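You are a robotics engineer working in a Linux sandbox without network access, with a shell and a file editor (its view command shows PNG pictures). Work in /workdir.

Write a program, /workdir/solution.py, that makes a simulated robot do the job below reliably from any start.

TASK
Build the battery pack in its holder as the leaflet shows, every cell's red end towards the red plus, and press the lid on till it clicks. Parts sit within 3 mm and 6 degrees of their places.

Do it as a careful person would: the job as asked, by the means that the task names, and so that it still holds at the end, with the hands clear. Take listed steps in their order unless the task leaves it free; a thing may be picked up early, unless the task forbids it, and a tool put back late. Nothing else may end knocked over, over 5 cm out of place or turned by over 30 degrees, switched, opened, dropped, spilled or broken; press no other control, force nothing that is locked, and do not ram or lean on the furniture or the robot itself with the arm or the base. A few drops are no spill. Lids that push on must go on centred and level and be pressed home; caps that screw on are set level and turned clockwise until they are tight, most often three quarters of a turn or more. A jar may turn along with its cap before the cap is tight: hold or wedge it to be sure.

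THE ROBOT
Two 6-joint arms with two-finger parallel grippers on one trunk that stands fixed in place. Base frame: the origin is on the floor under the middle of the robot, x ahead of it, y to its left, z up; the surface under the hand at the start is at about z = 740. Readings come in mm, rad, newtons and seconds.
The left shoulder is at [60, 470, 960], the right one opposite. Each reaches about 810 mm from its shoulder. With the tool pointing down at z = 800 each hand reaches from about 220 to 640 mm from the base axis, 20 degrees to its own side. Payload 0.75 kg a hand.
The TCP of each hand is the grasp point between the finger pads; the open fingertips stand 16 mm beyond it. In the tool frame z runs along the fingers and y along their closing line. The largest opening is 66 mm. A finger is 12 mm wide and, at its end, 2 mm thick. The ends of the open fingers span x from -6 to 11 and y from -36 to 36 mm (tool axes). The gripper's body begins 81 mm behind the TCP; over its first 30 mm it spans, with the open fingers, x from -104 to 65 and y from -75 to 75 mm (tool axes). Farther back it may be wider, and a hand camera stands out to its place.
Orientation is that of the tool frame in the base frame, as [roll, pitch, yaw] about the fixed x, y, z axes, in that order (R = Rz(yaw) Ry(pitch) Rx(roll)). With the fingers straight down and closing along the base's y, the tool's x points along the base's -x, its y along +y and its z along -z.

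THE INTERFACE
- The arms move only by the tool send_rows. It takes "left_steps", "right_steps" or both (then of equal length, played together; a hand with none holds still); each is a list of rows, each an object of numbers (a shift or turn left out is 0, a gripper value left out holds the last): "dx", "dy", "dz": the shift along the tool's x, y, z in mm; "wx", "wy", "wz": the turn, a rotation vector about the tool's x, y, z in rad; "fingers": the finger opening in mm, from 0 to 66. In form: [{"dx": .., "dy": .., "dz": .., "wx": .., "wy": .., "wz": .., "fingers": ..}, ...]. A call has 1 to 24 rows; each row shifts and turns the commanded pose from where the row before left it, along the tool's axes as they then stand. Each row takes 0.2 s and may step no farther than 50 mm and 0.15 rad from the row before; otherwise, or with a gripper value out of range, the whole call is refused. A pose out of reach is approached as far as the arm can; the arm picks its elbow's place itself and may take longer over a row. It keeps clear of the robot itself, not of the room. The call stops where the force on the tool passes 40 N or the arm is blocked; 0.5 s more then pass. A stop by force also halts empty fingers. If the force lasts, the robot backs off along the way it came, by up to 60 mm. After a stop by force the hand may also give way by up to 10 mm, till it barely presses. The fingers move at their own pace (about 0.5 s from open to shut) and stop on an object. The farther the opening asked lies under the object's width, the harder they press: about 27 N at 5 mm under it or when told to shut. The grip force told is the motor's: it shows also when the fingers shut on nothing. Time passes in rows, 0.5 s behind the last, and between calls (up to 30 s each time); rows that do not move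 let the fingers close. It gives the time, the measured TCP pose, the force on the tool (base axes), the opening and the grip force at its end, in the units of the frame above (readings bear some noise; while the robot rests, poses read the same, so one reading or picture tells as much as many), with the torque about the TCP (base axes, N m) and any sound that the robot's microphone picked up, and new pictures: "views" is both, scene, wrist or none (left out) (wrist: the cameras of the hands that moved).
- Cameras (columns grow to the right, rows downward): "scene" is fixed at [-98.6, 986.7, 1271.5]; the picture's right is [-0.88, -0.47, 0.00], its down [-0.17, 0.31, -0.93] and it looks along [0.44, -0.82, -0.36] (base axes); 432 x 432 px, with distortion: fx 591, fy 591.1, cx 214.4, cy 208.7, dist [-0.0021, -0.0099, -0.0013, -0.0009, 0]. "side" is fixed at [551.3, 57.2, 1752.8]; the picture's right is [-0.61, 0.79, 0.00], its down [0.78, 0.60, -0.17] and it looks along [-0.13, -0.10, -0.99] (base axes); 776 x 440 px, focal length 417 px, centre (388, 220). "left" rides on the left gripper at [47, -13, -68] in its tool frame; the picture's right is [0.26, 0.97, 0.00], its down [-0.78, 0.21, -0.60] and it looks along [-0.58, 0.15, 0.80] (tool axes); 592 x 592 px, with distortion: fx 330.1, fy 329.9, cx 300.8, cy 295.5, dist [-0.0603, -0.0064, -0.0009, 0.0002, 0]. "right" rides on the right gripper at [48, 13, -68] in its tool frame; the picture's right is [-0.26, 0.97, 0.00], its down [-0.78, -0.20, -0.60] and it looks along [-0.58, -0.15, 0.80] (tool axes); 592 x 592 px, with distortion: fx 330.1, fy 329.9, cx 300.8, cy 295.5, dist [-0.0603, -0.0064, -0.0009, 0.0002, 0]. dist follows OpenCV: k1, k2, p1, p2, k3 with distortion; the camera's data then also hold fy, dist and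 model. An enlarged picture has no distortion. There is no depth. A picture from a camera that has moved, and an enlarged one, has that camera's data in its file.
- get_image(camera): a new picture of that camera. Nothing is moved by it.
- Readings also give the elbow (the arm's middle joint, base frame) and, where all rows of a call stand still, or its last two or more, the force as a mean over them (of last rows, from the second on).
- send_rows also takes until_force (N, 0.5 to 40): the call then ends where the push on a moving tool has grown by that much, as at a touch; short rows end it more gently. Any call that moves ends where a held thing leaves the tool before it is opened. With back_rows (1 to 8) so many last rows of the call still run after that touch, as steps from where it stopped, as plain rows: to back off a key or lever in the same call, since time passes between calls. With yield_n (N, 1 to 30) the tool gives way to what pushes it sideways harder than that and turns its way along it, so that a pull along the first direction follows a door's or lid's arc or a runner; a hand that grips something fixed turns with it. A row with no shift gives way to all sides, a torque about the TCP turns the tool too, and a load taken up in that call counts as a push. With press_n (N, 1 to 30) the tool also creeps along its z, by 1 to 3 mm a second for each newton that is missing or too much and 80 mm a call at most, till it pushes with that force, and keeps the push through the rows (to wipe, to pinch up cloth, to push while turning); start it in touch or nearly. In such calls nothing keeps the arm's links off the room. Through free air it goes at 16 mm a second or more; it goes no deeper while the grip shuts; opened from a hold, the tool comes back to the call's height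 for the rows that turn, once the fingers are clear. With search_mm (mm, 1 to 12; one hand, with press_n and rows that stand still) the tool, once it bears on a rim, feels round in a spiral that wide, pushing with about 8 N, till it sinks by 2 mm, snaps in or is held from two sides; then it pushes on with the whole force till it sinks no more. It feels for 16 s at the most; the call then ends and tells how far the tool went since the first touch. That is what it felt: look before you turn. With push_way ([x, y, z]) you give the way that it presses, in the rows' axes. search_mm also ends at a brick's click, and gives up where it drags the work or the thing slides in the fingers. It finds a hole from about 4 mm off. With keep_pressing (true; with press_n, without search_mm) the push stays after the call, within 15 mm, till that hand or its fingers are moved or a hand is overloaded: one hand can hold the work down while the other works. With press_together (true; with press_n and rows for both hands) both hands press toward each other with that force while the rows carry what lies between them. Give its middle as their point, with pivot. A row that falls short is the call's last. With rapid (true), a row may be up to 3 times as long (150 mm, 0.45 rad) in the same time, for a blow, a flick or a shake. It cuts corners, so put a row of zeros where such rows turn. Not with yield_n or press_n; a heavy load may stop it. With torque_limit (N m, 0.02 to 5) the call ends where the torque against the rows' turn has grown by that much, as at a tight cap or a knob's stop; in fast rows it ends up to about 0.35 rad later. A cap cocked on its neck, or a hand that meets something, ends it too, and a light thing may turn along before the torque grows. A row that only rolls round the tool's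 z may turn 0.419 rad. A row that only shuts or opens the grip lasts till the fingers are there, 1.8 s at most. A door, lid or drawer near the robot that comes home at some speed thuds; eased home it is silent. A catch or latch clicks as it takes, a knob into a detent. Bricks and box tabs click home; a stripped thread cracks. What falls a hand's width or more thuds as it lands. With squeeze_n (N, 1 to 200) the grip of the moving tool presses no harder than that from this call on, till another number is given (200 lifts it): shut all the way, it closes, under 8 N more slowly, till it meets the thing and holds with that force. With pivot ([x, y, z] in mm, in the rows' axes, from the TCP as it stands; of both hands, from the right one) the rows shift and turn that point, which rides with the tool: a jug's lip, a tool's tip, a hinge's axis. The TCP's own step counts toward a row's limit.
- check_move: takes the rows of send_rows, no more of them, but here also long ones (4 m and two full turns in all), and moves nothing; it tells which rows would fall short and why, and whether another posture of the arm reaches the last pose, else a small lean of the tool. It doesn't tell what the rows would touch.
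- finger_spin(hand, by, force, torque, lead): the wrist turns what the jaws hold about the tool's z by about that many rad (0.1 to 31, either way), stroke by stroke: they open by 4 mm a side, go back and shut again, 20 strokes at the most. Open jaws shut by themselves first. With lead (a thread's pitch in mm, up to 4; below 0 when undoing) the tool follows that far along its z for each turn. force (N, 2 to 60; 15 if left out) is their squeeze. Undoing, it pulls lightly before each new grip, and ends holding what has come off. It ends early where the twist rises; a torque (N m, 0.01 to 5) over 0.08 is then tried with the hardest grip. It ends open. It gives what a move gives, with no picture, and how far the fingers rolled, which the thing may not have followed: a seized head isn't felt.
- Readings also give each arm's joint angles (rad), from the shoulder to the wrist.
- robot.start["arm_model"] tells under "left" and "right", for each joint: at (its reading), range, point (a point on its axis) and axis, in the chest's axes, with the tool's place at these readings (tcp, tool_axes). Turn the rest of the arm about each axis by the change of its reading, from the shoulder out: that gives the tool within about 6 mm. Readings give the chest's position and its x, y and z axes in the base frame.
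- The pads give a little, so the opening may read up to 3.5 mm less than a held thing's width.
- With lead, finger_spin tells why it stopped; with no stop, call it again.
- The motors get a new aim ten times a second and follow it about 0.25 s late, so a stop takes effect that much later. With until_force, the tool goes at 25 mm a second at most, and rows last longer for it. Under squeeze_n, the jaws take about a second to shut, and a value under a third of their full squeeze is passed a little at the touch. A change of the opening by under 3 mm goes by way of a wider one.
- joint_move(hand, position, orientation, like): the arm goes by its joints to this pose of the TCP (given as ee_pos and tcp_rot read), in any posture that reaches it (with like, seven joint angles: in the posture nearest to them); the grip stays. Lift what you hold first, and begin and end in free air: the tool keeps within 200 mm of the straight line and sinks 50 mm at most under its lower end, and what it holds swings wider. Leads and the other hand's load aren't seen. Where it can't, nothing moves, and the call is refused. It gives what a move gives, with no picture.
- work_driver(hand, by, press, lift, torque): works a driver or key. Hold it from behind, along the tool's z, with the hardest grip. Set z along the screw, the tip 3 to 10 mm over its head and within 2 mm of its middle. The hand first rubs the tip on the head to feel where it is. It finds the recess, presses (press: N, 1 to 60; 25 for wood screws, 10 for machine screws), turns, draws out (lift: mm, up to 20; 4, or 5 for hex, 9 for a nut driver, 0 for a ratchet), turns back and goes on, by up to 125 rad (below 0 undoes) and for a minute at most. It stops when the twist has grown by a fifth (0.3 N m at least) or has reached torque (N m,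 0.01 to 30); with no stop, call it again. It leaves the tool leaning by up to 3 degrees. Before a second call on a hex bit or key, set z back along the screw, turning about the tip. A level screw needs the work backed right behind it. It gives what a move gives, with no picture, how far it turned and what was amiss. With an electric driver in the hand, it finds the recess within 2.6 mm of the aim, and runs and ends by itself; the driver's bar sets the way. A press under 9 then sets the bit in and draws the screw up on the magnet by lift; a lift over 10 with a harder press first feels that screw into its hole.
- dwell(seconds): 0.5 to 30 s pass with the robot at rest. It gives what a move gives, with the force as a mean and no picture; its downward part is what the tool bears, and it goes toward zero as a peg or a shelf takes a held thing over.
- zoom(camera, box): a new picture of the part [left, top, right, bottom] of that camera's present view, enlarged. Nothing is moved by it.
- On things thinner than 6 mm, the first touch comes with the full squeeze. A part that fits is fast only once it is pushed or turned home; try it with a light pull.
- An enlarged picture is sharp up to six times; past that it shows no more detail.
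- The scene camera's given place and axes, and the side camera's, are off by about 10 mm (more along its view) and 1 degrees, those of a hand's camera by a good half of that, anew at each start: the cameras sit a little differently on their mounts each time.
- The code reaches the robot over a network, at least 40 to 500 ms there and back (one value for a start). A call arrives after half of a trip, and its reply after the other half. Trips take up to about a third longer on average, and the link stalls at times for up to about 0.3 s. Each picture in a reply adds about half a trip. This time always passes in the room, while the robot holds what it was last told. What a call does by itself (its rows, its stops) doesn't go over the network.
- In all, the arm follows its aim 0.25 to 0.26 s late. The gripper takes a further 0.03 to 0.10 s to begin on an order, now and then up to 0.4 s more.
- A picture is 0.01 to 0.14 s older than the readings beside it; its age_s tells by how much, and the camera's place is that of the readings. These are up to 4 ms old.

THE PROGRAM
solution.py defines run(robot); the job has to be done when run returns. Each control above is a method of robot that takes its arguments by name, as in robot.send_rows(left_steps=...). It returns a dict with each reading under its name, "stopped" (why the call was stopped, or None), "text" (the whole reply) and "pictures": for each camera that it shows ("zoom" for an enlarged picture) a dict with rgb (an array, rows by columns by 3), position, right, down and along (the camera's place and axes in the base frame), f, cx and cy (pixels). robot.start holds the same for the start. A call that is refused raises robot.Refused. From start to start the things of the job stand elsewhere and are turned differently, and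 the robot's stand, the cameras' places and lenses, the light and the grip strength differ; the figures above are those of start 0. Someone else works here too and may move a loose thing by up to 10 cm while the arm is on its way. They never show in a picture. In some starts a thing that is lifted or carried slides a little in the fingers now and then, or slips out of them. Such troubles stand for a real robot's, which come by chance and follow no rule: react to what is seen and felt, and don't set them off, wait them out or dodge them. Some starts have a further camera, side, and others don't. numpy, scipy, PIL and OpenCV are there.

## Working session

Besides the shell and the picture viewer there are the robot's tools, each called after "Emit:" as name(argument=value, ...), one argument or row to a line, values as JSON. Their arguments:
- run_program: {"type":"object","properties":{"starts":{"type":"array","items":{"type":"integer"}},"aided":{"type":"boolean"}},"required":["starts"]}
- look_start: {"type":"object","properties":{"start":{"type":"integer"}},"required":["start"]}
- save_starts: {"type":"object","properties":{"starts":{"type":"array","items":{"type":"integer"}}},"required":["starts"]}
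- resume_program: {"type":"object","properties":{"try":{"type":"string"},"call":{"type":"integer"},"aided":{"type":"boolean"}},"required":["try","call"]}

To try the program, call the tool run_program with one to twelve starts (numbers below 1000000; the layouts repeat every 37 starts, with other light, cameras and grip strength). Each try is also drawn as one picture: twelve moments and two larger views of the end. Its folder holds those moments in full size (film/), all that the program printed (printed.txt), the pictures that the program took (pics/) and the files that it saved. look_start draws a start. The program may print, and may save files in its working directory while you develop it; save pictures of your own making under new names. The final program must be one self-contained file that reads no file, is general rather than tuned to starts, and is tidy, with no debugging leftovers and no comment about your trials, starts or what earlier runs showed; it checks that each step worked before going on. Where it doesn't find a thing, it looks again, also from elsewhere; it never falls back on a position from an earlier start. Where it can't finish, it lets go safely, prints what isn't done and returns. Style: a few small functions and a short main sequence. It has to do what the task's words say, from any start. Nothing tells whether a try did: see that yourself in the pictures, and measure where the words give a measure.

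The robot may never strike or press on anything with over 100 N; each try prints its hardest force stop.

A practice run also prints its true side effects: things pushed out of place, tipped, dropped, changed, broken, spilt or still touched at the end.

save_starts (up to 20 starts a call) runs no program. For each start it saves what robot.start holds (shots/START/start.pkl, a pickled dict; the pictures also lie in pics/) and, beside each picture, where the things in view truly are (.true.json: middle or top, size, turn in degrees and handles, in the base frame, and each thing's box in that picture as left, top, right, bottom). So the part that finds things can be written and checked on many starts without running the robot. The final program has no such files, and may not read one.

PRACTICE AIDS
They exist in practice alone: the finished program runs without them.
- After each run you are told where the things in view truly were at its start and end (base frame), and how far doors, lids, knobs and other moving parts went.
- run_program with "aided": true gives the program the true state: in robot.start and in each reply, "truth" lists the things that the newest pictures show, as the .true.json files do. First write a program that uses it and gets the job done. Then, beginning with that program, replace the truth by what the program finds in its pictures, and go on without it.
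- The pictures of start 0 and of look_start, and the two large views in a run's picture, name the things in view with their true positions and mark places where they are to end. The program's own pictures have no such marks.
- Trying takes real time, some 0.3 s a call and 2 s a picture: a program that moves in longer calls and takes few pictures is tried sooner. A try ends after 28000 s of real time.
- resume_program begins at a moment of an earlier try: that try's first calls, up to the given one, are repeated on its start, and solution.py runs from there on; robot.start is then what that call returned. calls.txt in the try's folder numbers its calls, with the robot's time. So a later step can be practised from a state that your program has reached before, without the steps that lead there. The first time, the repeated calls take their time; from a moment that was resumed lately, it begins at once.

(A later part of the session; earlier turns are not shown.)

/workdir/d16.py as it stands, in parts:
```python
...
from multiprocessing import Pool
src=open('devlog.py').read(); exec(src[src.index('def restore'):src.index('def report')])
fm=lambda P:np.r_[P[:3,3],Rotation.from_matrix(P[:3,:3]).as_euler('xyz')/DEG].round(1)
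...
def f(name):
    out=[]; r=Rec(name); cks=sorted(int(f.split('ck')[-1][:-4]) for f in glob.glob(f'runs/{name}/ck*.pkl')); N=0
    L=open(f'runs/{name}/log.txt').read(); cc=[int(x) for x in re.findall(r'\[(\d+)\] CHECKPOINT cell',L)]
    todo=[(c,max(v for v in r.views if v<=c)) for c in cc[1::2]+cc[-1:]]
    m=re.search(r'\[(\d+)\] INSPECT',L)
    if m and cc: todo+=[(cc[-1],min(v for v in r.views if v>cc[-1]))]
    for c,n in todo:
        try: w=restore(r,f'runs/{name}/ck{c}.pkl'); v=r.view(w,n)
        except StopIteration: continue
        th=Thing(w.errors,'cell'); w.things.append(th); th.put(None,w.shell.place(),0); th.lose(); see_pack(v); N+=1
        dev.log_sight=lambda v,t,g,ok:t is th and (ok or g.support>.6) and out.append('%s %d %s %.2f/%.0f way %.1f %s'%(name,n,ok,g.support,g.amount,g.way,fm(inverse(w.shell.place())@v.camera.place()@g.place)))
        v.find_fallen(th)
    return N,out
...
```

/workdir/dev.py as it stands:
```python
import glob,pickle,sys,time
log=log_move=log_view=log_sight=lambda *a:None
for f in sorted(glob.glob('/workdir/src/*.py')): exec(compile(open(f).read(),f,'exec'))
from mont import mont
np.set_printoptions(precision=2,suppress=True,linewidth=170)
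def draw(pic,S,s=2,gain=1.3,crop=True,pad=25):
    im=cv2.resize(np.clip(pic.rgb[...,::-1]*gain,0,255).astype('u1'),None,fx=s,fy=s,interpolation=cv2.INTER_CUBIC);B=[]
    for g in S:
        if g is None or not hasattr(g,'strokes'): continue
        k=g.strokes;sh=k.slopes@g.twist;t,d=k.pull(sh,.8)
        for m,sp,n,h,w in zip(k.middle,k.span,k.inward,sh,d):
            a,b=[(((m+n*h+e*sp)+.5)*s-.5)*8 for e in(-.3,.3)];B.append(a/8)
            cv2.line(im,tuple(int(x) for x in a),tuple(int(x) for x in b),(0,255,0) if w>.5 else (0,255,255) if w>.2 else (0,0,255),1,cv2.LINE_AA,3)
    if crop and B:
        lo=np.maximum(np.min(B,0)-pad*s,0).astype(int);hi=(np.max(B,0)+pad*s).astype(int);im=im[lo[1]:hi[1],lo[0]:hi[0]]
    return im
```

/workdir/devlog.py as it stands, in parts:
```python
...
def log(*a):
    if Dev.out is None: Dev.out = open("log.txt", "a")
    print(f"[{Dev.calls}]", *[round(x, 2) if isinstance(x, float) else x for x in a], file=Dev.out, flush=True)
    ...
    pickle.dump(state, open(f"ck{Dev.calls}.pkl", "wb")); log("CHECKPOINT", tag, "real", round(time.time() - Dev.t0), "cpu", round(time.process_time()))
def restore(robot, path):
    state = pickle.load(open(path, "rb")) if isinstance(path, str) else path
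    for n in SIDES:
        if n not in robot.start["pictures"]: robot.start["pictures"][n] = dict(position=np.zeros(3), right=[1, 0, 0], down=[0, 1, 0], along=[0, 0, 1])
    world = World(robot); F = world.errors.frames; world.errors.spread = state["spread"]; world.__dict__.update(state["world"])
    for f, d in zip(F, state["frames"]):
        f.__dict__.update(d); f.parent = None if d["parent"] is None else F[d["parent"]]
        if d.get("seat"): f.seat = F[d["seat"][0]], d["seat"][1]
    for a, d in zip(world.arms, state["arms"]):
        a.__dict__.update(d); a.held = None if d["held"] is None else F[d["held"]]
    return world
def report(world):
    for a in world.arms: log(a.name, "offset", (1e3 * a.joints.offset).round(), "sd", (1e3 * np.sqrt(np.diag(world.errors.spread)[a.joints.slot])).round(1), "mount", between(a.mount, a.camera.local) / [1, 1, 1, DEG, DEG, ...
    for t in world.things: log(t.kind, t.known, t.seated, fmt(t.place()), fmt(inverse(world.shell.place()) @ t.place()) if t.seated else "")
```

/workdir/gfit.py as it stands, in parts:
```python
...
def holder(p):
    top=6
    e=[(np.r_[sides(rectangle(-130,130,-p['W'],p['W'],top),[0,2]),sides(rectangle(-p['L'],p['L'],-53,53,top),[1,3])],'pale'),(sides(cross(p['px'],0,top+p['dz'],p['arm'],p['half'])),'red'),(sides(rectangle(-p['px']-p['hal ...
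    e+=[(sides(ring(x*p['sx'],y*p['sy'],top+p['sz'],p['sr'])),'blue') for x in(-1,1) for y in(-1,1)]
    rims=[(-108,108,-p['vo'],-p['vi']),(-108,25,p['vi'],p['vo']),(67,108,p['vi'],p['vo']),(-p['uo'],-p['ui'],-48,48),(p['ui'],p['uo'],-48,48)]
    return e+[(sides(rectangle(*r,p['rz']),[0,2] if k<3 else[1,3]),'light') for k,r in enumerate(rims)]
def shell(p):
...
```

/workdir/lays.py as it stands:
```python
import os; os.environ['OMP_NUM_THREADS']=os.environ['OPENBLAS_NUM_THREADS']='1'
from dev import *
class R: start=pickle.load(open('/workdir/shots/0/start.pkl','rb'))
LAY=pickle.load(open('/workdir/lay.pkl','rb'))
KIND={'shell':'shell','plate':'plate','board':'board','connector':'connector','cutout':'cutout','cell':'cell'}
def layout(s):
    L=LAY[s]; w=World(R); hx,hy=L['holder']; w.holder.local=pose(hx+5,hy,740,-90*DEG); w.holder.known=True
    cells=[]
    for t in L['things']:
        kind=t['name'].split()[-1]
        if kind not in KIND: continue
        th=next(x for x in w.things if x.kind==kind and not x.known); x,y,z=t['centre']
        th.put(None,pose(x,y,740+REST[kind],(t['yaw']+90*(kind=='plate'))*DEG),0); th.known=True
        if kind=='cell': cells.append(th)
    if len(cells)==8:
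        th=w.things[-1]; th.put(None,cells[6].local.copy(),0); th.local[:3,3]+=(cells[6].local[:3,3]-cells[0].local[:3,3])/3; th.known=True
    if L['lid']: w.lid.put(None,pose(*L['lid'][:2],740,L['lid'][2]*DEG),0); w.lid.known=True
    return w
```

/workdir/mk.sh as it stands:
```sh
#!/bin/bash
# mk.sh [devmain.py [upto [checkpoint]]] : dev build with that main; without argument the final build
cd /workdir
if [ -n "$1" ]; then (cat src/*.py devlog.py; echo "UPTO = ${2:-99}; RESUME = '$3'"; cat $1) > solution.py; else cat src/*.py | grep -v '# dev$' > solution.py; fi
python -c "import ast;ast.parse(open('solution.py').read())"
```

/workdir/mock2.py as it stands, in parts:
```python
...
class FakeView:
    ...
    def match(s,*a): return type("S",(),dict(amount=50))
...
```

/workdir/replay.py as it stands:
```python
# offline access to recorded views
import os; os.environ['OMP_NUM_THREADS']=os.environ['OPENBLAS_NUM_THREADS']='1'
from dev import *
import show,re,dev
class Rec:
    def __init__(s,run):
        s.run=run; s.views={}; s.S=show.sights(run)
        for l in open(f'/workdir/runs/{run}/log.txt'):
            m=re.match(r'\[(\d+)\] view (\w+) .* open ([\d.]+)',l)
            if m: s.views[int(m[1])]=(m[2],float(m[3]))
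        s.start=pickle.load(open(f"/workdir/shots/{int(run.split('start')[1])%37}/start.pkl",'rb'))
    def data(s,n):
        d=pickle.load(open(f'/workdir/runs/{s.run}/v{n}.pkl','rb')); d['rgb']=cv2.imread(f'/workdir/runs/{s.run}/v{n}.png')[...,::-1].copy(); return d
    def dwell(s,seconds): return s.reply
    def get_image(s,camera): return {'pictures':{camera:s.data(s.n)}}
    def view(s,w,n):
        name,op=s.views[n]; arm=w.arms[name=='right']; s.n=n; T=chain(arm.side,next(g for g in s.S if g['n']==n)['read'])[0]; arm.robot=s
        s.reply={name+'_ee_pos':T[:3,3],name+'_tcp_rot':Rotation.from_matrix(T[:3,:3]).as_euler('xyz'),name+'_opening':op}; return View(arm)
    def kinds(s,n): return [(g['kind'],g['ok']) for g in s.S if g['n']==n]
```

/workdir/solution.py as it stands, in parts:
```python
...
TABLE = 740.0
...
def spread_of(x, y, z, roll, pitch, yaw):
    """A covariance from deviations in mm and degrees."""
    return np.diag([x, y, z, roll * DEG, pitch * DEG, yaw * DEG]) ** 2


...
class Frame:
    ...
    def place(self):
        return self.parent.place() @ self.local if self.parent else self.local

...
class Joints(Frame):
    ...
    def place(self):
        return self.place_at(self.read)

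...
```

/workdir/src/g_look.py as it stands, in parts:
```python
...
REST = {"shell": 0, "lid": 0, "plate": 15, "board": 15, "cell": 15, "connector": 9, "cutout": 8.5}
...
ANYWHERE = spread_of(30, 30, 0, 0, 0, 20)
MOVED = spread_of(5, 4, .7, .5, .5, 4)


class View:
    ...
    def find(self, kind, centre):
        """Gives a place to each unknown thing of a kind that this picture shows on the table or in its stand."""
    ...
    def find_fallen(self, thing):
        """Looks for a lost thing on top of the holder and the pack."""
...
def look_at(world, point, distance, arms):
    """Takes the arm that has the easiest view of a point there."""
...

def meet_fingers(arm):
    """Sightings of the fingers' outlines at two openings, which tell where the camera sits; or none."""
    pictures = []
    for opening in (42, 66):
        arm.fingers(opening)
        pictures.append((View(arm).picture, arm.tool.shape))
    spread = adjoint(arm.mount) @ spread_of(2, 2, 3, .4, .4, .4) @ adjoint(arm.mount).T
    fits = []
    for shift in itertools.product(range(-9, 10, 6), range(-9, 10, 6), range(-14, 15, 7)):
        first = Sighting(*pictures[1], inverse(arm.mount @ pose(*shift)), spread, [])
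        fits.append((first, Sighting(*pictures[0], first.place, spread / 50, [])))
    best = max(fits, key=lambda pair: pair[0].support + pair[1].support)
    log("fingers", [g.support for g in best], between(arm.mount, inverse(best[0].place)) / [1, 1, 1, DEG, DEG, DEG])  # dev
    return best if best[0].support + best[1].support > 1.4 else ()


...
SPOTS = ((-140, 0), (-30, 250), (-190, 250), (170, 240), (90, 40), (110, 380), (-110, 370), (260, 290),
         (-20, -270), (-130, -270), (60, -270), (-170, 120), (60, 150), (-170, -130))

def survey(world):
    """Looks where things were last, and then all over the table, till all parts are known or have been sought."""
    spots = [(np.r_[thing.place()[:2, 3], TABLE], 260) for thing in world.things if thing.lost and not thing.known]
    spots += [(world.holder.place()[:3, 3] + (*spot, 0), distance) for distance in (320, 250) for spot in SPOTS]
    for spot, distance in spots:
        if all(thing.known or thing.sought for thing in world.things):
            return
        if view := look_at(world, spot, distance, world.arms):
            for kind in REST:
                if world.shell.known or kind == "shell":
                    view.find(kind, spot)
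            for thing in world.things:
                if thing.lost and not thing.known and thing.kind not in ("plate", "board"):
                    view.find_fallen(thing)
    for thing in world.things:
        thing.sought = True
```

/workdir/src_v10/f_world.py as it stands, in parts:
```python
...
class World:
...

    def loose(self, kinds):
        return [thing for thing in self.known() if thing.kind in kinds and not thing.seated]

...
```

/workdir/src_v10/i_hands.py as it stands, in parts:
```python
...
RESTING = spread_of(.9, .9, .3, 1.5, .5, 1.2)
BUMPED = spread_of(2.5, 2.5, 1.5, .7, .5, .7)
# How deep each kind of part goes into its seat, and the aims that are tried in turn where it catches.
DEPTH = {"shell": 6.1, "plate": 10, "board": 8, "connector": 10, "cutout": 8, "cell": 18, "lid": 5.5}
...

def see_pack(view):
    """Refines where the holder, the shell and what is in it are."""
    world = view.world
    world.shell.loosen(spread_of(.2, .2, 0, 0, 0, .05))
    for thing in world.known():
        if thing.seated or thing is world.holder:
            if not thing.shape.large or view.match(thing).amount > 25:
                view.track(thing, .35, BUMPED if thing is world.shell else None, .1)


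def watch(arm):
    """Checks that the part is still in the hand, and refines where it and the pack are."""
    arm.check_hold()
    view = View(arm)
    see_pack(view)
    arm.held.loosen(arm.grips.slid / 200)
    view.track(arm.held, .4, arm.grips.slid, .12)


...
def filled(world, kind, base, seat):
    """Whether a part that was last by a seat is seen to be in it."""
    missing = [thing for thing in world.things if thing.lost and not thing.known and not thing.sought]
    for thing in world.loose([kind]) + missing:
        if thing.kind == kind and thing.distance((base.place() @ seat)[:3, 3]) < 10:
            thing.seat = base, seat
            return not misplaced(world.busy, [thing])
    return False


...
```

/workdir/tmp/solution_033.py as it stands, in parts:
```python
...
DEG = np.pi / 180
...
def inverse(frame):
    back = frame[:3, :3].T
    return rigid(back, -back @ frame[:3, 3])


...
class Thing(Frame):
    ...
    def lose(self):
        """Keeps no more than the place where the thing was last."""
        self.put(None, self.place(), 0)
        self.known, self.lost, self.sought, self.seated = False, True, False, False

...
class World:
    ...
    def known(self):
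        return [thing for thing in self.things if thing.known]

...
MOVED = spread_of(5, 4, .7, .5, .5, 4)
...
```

```bash
cd /workdir && cat > e2.py <<'E'
s=open('src/i_hands.py').read()
a=s.index('def see_pack(view)'); b=s.index('def watch(arm)')
pack=s[a:b]; s=s[:a]+s[b:]
s=s.replace('BUMPED = spread_of(2.5, 2.5, 1.5, .7, .5, .7)\n','')
s=s.replace('''    missing = [thing for thing in world.things if thing.lost and not thing.known and not thing.sought]
    for thing in world.loose([kind]) + missing:
''','''    for thing in world.loose([kind]) + [thing for thing in world.missing() if thing.lost]:
''')
open('src/i_hands.py','w').write(s)
s=open('src/g_look.py').read()
s=s.replace('MOVED = spread_of(5, 4, .7, .5, .5, 4)\n','MOVED = spread_of(5, 4, .7, .5, .5, 4)\nBUMPED = spread_of(2.5, 2.5, 1.5, .7, .5, .7)\n')
s=s.replace('def meet_fingers(arm)',pack+'def meet_fingers(arm)')
a=s.index('def survey(world)')
s=s[:a]+'''def survey(world):
    """Seeks the missing parts: where they were last, then all over the table, and only then on top of the pack."""
    middle = world.holder.place()[:3, 3]
    spots = [(np.r_[thing.place()[:2, 3], TABLE], 260) for thing in world.missing() if thing.lost]
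    spots += [(middle + (*spot, 0), distance) for distance in (320, 250) for spot in SPOTS]
    for spot, distance in spots:
        if world.missing() and (view := look_at(world, spot, distance, world.arms)):
            for kind in REST:
                if world.shell.known or kind == "shell":
                    view.find(kind, spot)
    for distance, aside in itertools.product((280, 220), (0, -70, 70)):
        fallen = [thing for thing in world.missing() if thing.lost and thing.kind not in ("plate", "board")]
        if fallen and (view := look_at(world, middle + (0, aside, 0), distance, world.arms)):
            see_pack(view)
            for thing in fallen:
                view.find_fallen(thing)
    for thing in world.missing():
        thing.sought = True
'''
open('src/g_look.py','w').write(s)
s=open('src/f_world.py').read()
s=s.replace('''    def loose(self, kinds):''','''    def missing(self):
        """Things whose place is not known, and that have not been sought in vain."""
        return [thing for thing in self.things if not thing.known and not thing.sought]

    def loose(self, kinds):''')
open('src/f_world.py','w').write(s)
E
python e2.py; ./mk.sh; diff tmp/solution_033.py solution.py; awk 'length>120{print NR": "length}' solution.py
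```

```text
925a926,929
>     def missing(self):
>         """Things whose place is not known, and that have not been sought in vain."""
>         return [thing for thing in self.things if not thing.known and not thing.sought]
> 
985a990
> BUMPED = spread_of(2.5, 2.5, 1.5, .7, .5, .7)
1004,1007c1009,1010
<         """A thing matched near a pose in camera axes. A known twin, taken to be nearer than it is, does not count."""
<         sighting = Sighting(self.picture, thing.shape, place, spread, self.covers(thing))
<         axis = np.outer((-1, 1), (thing.shape.high[0], 0, 0))
<         ends = carry(sighting.place, axis)
---
>         """A thing matched near a pose in camera axes. A match that lies along a known twin is a mistake for that."""
>         sighting, half = Sighting(self.picture, thing.shape, place, spread, self.covers(thing)), thing.shape.high[0]
1009,1011c1012,1016
<             if twin.kind == thing.kind and twin is not thing:
<                 theirs = carry(self.seen(twin.place()), axis)
<                 if length(theirs * ends[:, 2:] / theirs[:, 2:] - ends).max() < 7:
---
>             if twin.kind == thing.kind and thing not in (twin, self.arm.held):
>                 back = inverse(self.seen(twin.place()))
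>                 eye, ends = back[:3, 3], carry(back @ sighting.place, np.outer((-1, 1), (half, 0, 0)))
>                 along, across, _ = (eye + (ends - eye) * eye[2] / (eye[2] - ends[:, 2:])).T
>                 if abs(along.mean()) < half + 8 and abs(across).max() < 7:
1145a1151,1160
> def see_pack(view):
>     """Refines where the holder, the shell and what is in it are."""
>     world = view.world
>     world.shell.loosen(spread_of(.2, .2, 0, 0, 0, .05))
>     for thing in world.known():
>         if thing.seated or thing is world.holder:
>             if not thing.shape.large or view.match(thing).amount > 25:
>                 view.track(thing, .35, BUMPED if thing is world.shell else None, .1)
> 
> 
1249,1251c1264,1267
<     """Looks where things were last, and then all over the table, till all parts are known or have been sought."""
<     spots = [(np.r_[thing.place()[:2, 3], TABLE], 260) for thing in world.things if thing.lost and not thing.known]
<     spots += [(world.holder.place()[:3, 3] + (*spot, 0), distance) for distance in (320, 250) for spot in SPOTS]
---
>     """Seeks the missing parts: where they were last, then all over the table, and only then on top of the pack."""
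>     middle = world.holder.place()[:3, 3]
>     spots = [(np.r_[thing.place()[:2, 3], TABLE], 260) for thing in world.missing() if thing.lost]
>     spots += [(middle + (*spot, 0), distance) for distance in (320, 250) for spot in SPOTS]
1253,1255c1269
<         if all(thing.known or thing.sought for thing in world.things):
<             return
<         if view := look_at(world, spot, distance, world.arms):
---
>         if world.missing() and (view := look_at(world, spot, distance, world.arms)):
1259,1262c1273,1279
<             for thing in world.things:
<                 if thing.lost and not thing.known and thing.kind not in ("plate", "board"):
<                     view.find_fallen(thing)
<     for thing in world.things:
---
>     for distance, aside in itertools.product((280, 220), (0, -70, 70)):
>         fallen = [thing for thing in world.missing() if thing.lost and thing.kind not in ("plate", "board")]
>         if fallen and (view := look_at(world, middle + (0, aside, 0), distance, world.arms)):
>             see_pack(view)
>             for thing in fallen:
>                 view.find_fallen(thing)
>     for thing in world.missing():
1377d1393
< BUMPED = spread_of(2.5, 2.5, 1.5, .7, .5, .7)
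1430,1439d1445
< def see_pack(view):
<     """Refines where the holder, the shell and what is in it are."""
<     world = view.world
<     world.shell.loosen(spread_of(.2, .2, 0, 0, 0, .05))
<     for thing in world.known():
<         if thing.seated or thing is world.holder:
<             if not thing.shape.large or view.match(thing).amount > 25:
<                 view.track(thing, .35, BUMPED if thing is world.shell else None, .1)
< 
< 
1624,1625c1630
<     missing = [thing for thing in world.things if thing.lost and not thing.known and not thing.sought]
<     for thing in world.loose([kind]) + missing:
---
>     for thing in world.loose([kind]) + [thing for thing in world.missing() if thing.lost]:
```

```bash
cd /workdir && cat > d17.py <<'E'
from replay import *
import dev,glob,collections
from multiprocessing import Pool
src=open('devlog.py').read(); exec(src[src.index('def restore'):src.index('def report')])
fm=lambda P:np.r_[P[:3,3],Rotation.from_matrix(P[:3,:3]).as_euler('xyz')/DEG].round(1)
dev.fmt=fm; dev.log=dev.log_sight=lambda *a:None
def f(name):
    C=collections.Counter(); r=Rec(name); cks=sorted(int(f.split('ck')[-1][:-4]) for f in glob.glob(f'runs/{name}/ck*.pkl'))
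    for c in cks[1:-1]:
        for n in (max(v for v in r.views if v<=c),min(v for v in r.views if v>c)):
            try: w=restore(r,f'runs/{name}/ck{c}.pkl'); v=r.view(w,n)
            except StopIteration: continue
            for t in w.known():
                if t.kind in('cell','plate'):
                    g=v.match(t,MOVED if not t.seated else 0)
                    if g.amount>6: C[t.kind,t.seated,g.support>0]+=1
    return C
print(sum(Pool(2).map(f,[f[5:] for f in sorted(glob.glob('runs/032_start*')) if f[-3:] not in ('186','190','211')]),collections.Counter()))
# survey's control flow, with recorded views standing in for the robot
name='032_start187'; r=Rec(name); L=open(f'runs/{name}/log.txt').read(); c=[int(x) for x in re.findall(r'\[(\d+)\] CHECKPOINT cell',L)][-1]
w=restore(r,f'runs/{name}/ck{c}.pkl'); th=w.things[-1]; th.lose(); n=min(v for v in r.views if v>c); calls=[]
def la(world,p,d,arms): calls.append(d); return r.view(w,n) if len(calls)>27 else None
dev.look_at=la; survey(w); print(len(calls),th.known,th.sought,fm(inverse(w.shell.place())@th.place()),fm(th.seat[1]))
E
time python d17.py; FROM=15 timeout 300 python mock2.py 7 | cut -c1-200; python -c "import solution"; rm -rf __pycache__; cp -r src src_v11
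```

```text
Counter({('cell', False, np.True_): 586, ('plate', True, np.True_): 472, ('cell', True, np.True_): 397, ('plate', False, np.True_): 81})
7 (509,40) 8r* 2l 7r li9l <54,3,0> calls 118 over 0.00
Traceback (most recent call last):
  File "/workdir/d17.py", line 23, in <module>
    dev.look_at=la; survey(w); print(len(calls),th.known,th.sought,fm(inverse(w.shell.place())@th.place()),fm(th.seat[1]))
                    ~~~~~~^^^
  File "/workdir/src/g_look.py", line 296, in survey
    if world.missing() and (view := look_at(world, spot, distance, world.arms)):
                                    ~~~~~~~^^^^^^^^^^^^^^^^^^^^^^^^^^^^^^^^^^^
  File "/workdir/d17.py", line 22, in la
    def la(world,p,d,arms): calls.append(d); return r.view(w,n) if len(calls)>27 else None
                                                    ~~~~~~^^^^^
  File "/workdir/replay.py", line 17, in view
    name,op=s.views[n]; arm=w.arms[name=='right']; s.n=n; T=chain(arm.side,next(g for g in s.S if g['n']==n)['read'])[0]; arm.robot=s
                                                                           ~~~~^^^^^^^^^^^^^^^^^^^^^^^^^^^^^
StopIteration

real	0m49.074s
user	1m26.959s
sys	0m0.557s
```

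```bash
cd /workdir && sed -e '/^print(sum(Pool/d' -e 's/n=min(v for v in r.views if v>c); calls/n=max(v for v in r.views if v<=c); calls/' -e 's/th=w.things\[-1\]; th.lose()/th=min(w.things[-9:],key=lambda t:t.local[1,3]-.01*t.local[0,3]); th.lose()/' d17.py > d18.py && python d18.py; ./mk.sh; cmp solution.py <(cat src_v11/*.py | grep -v '# dev$') && echo same
```

```text
30 True False [ 68.4 -33.3  13.5   0.9   2.2   0.1] [ 69.4 -33.4  11.6   0.    0.    0. ]
same
```

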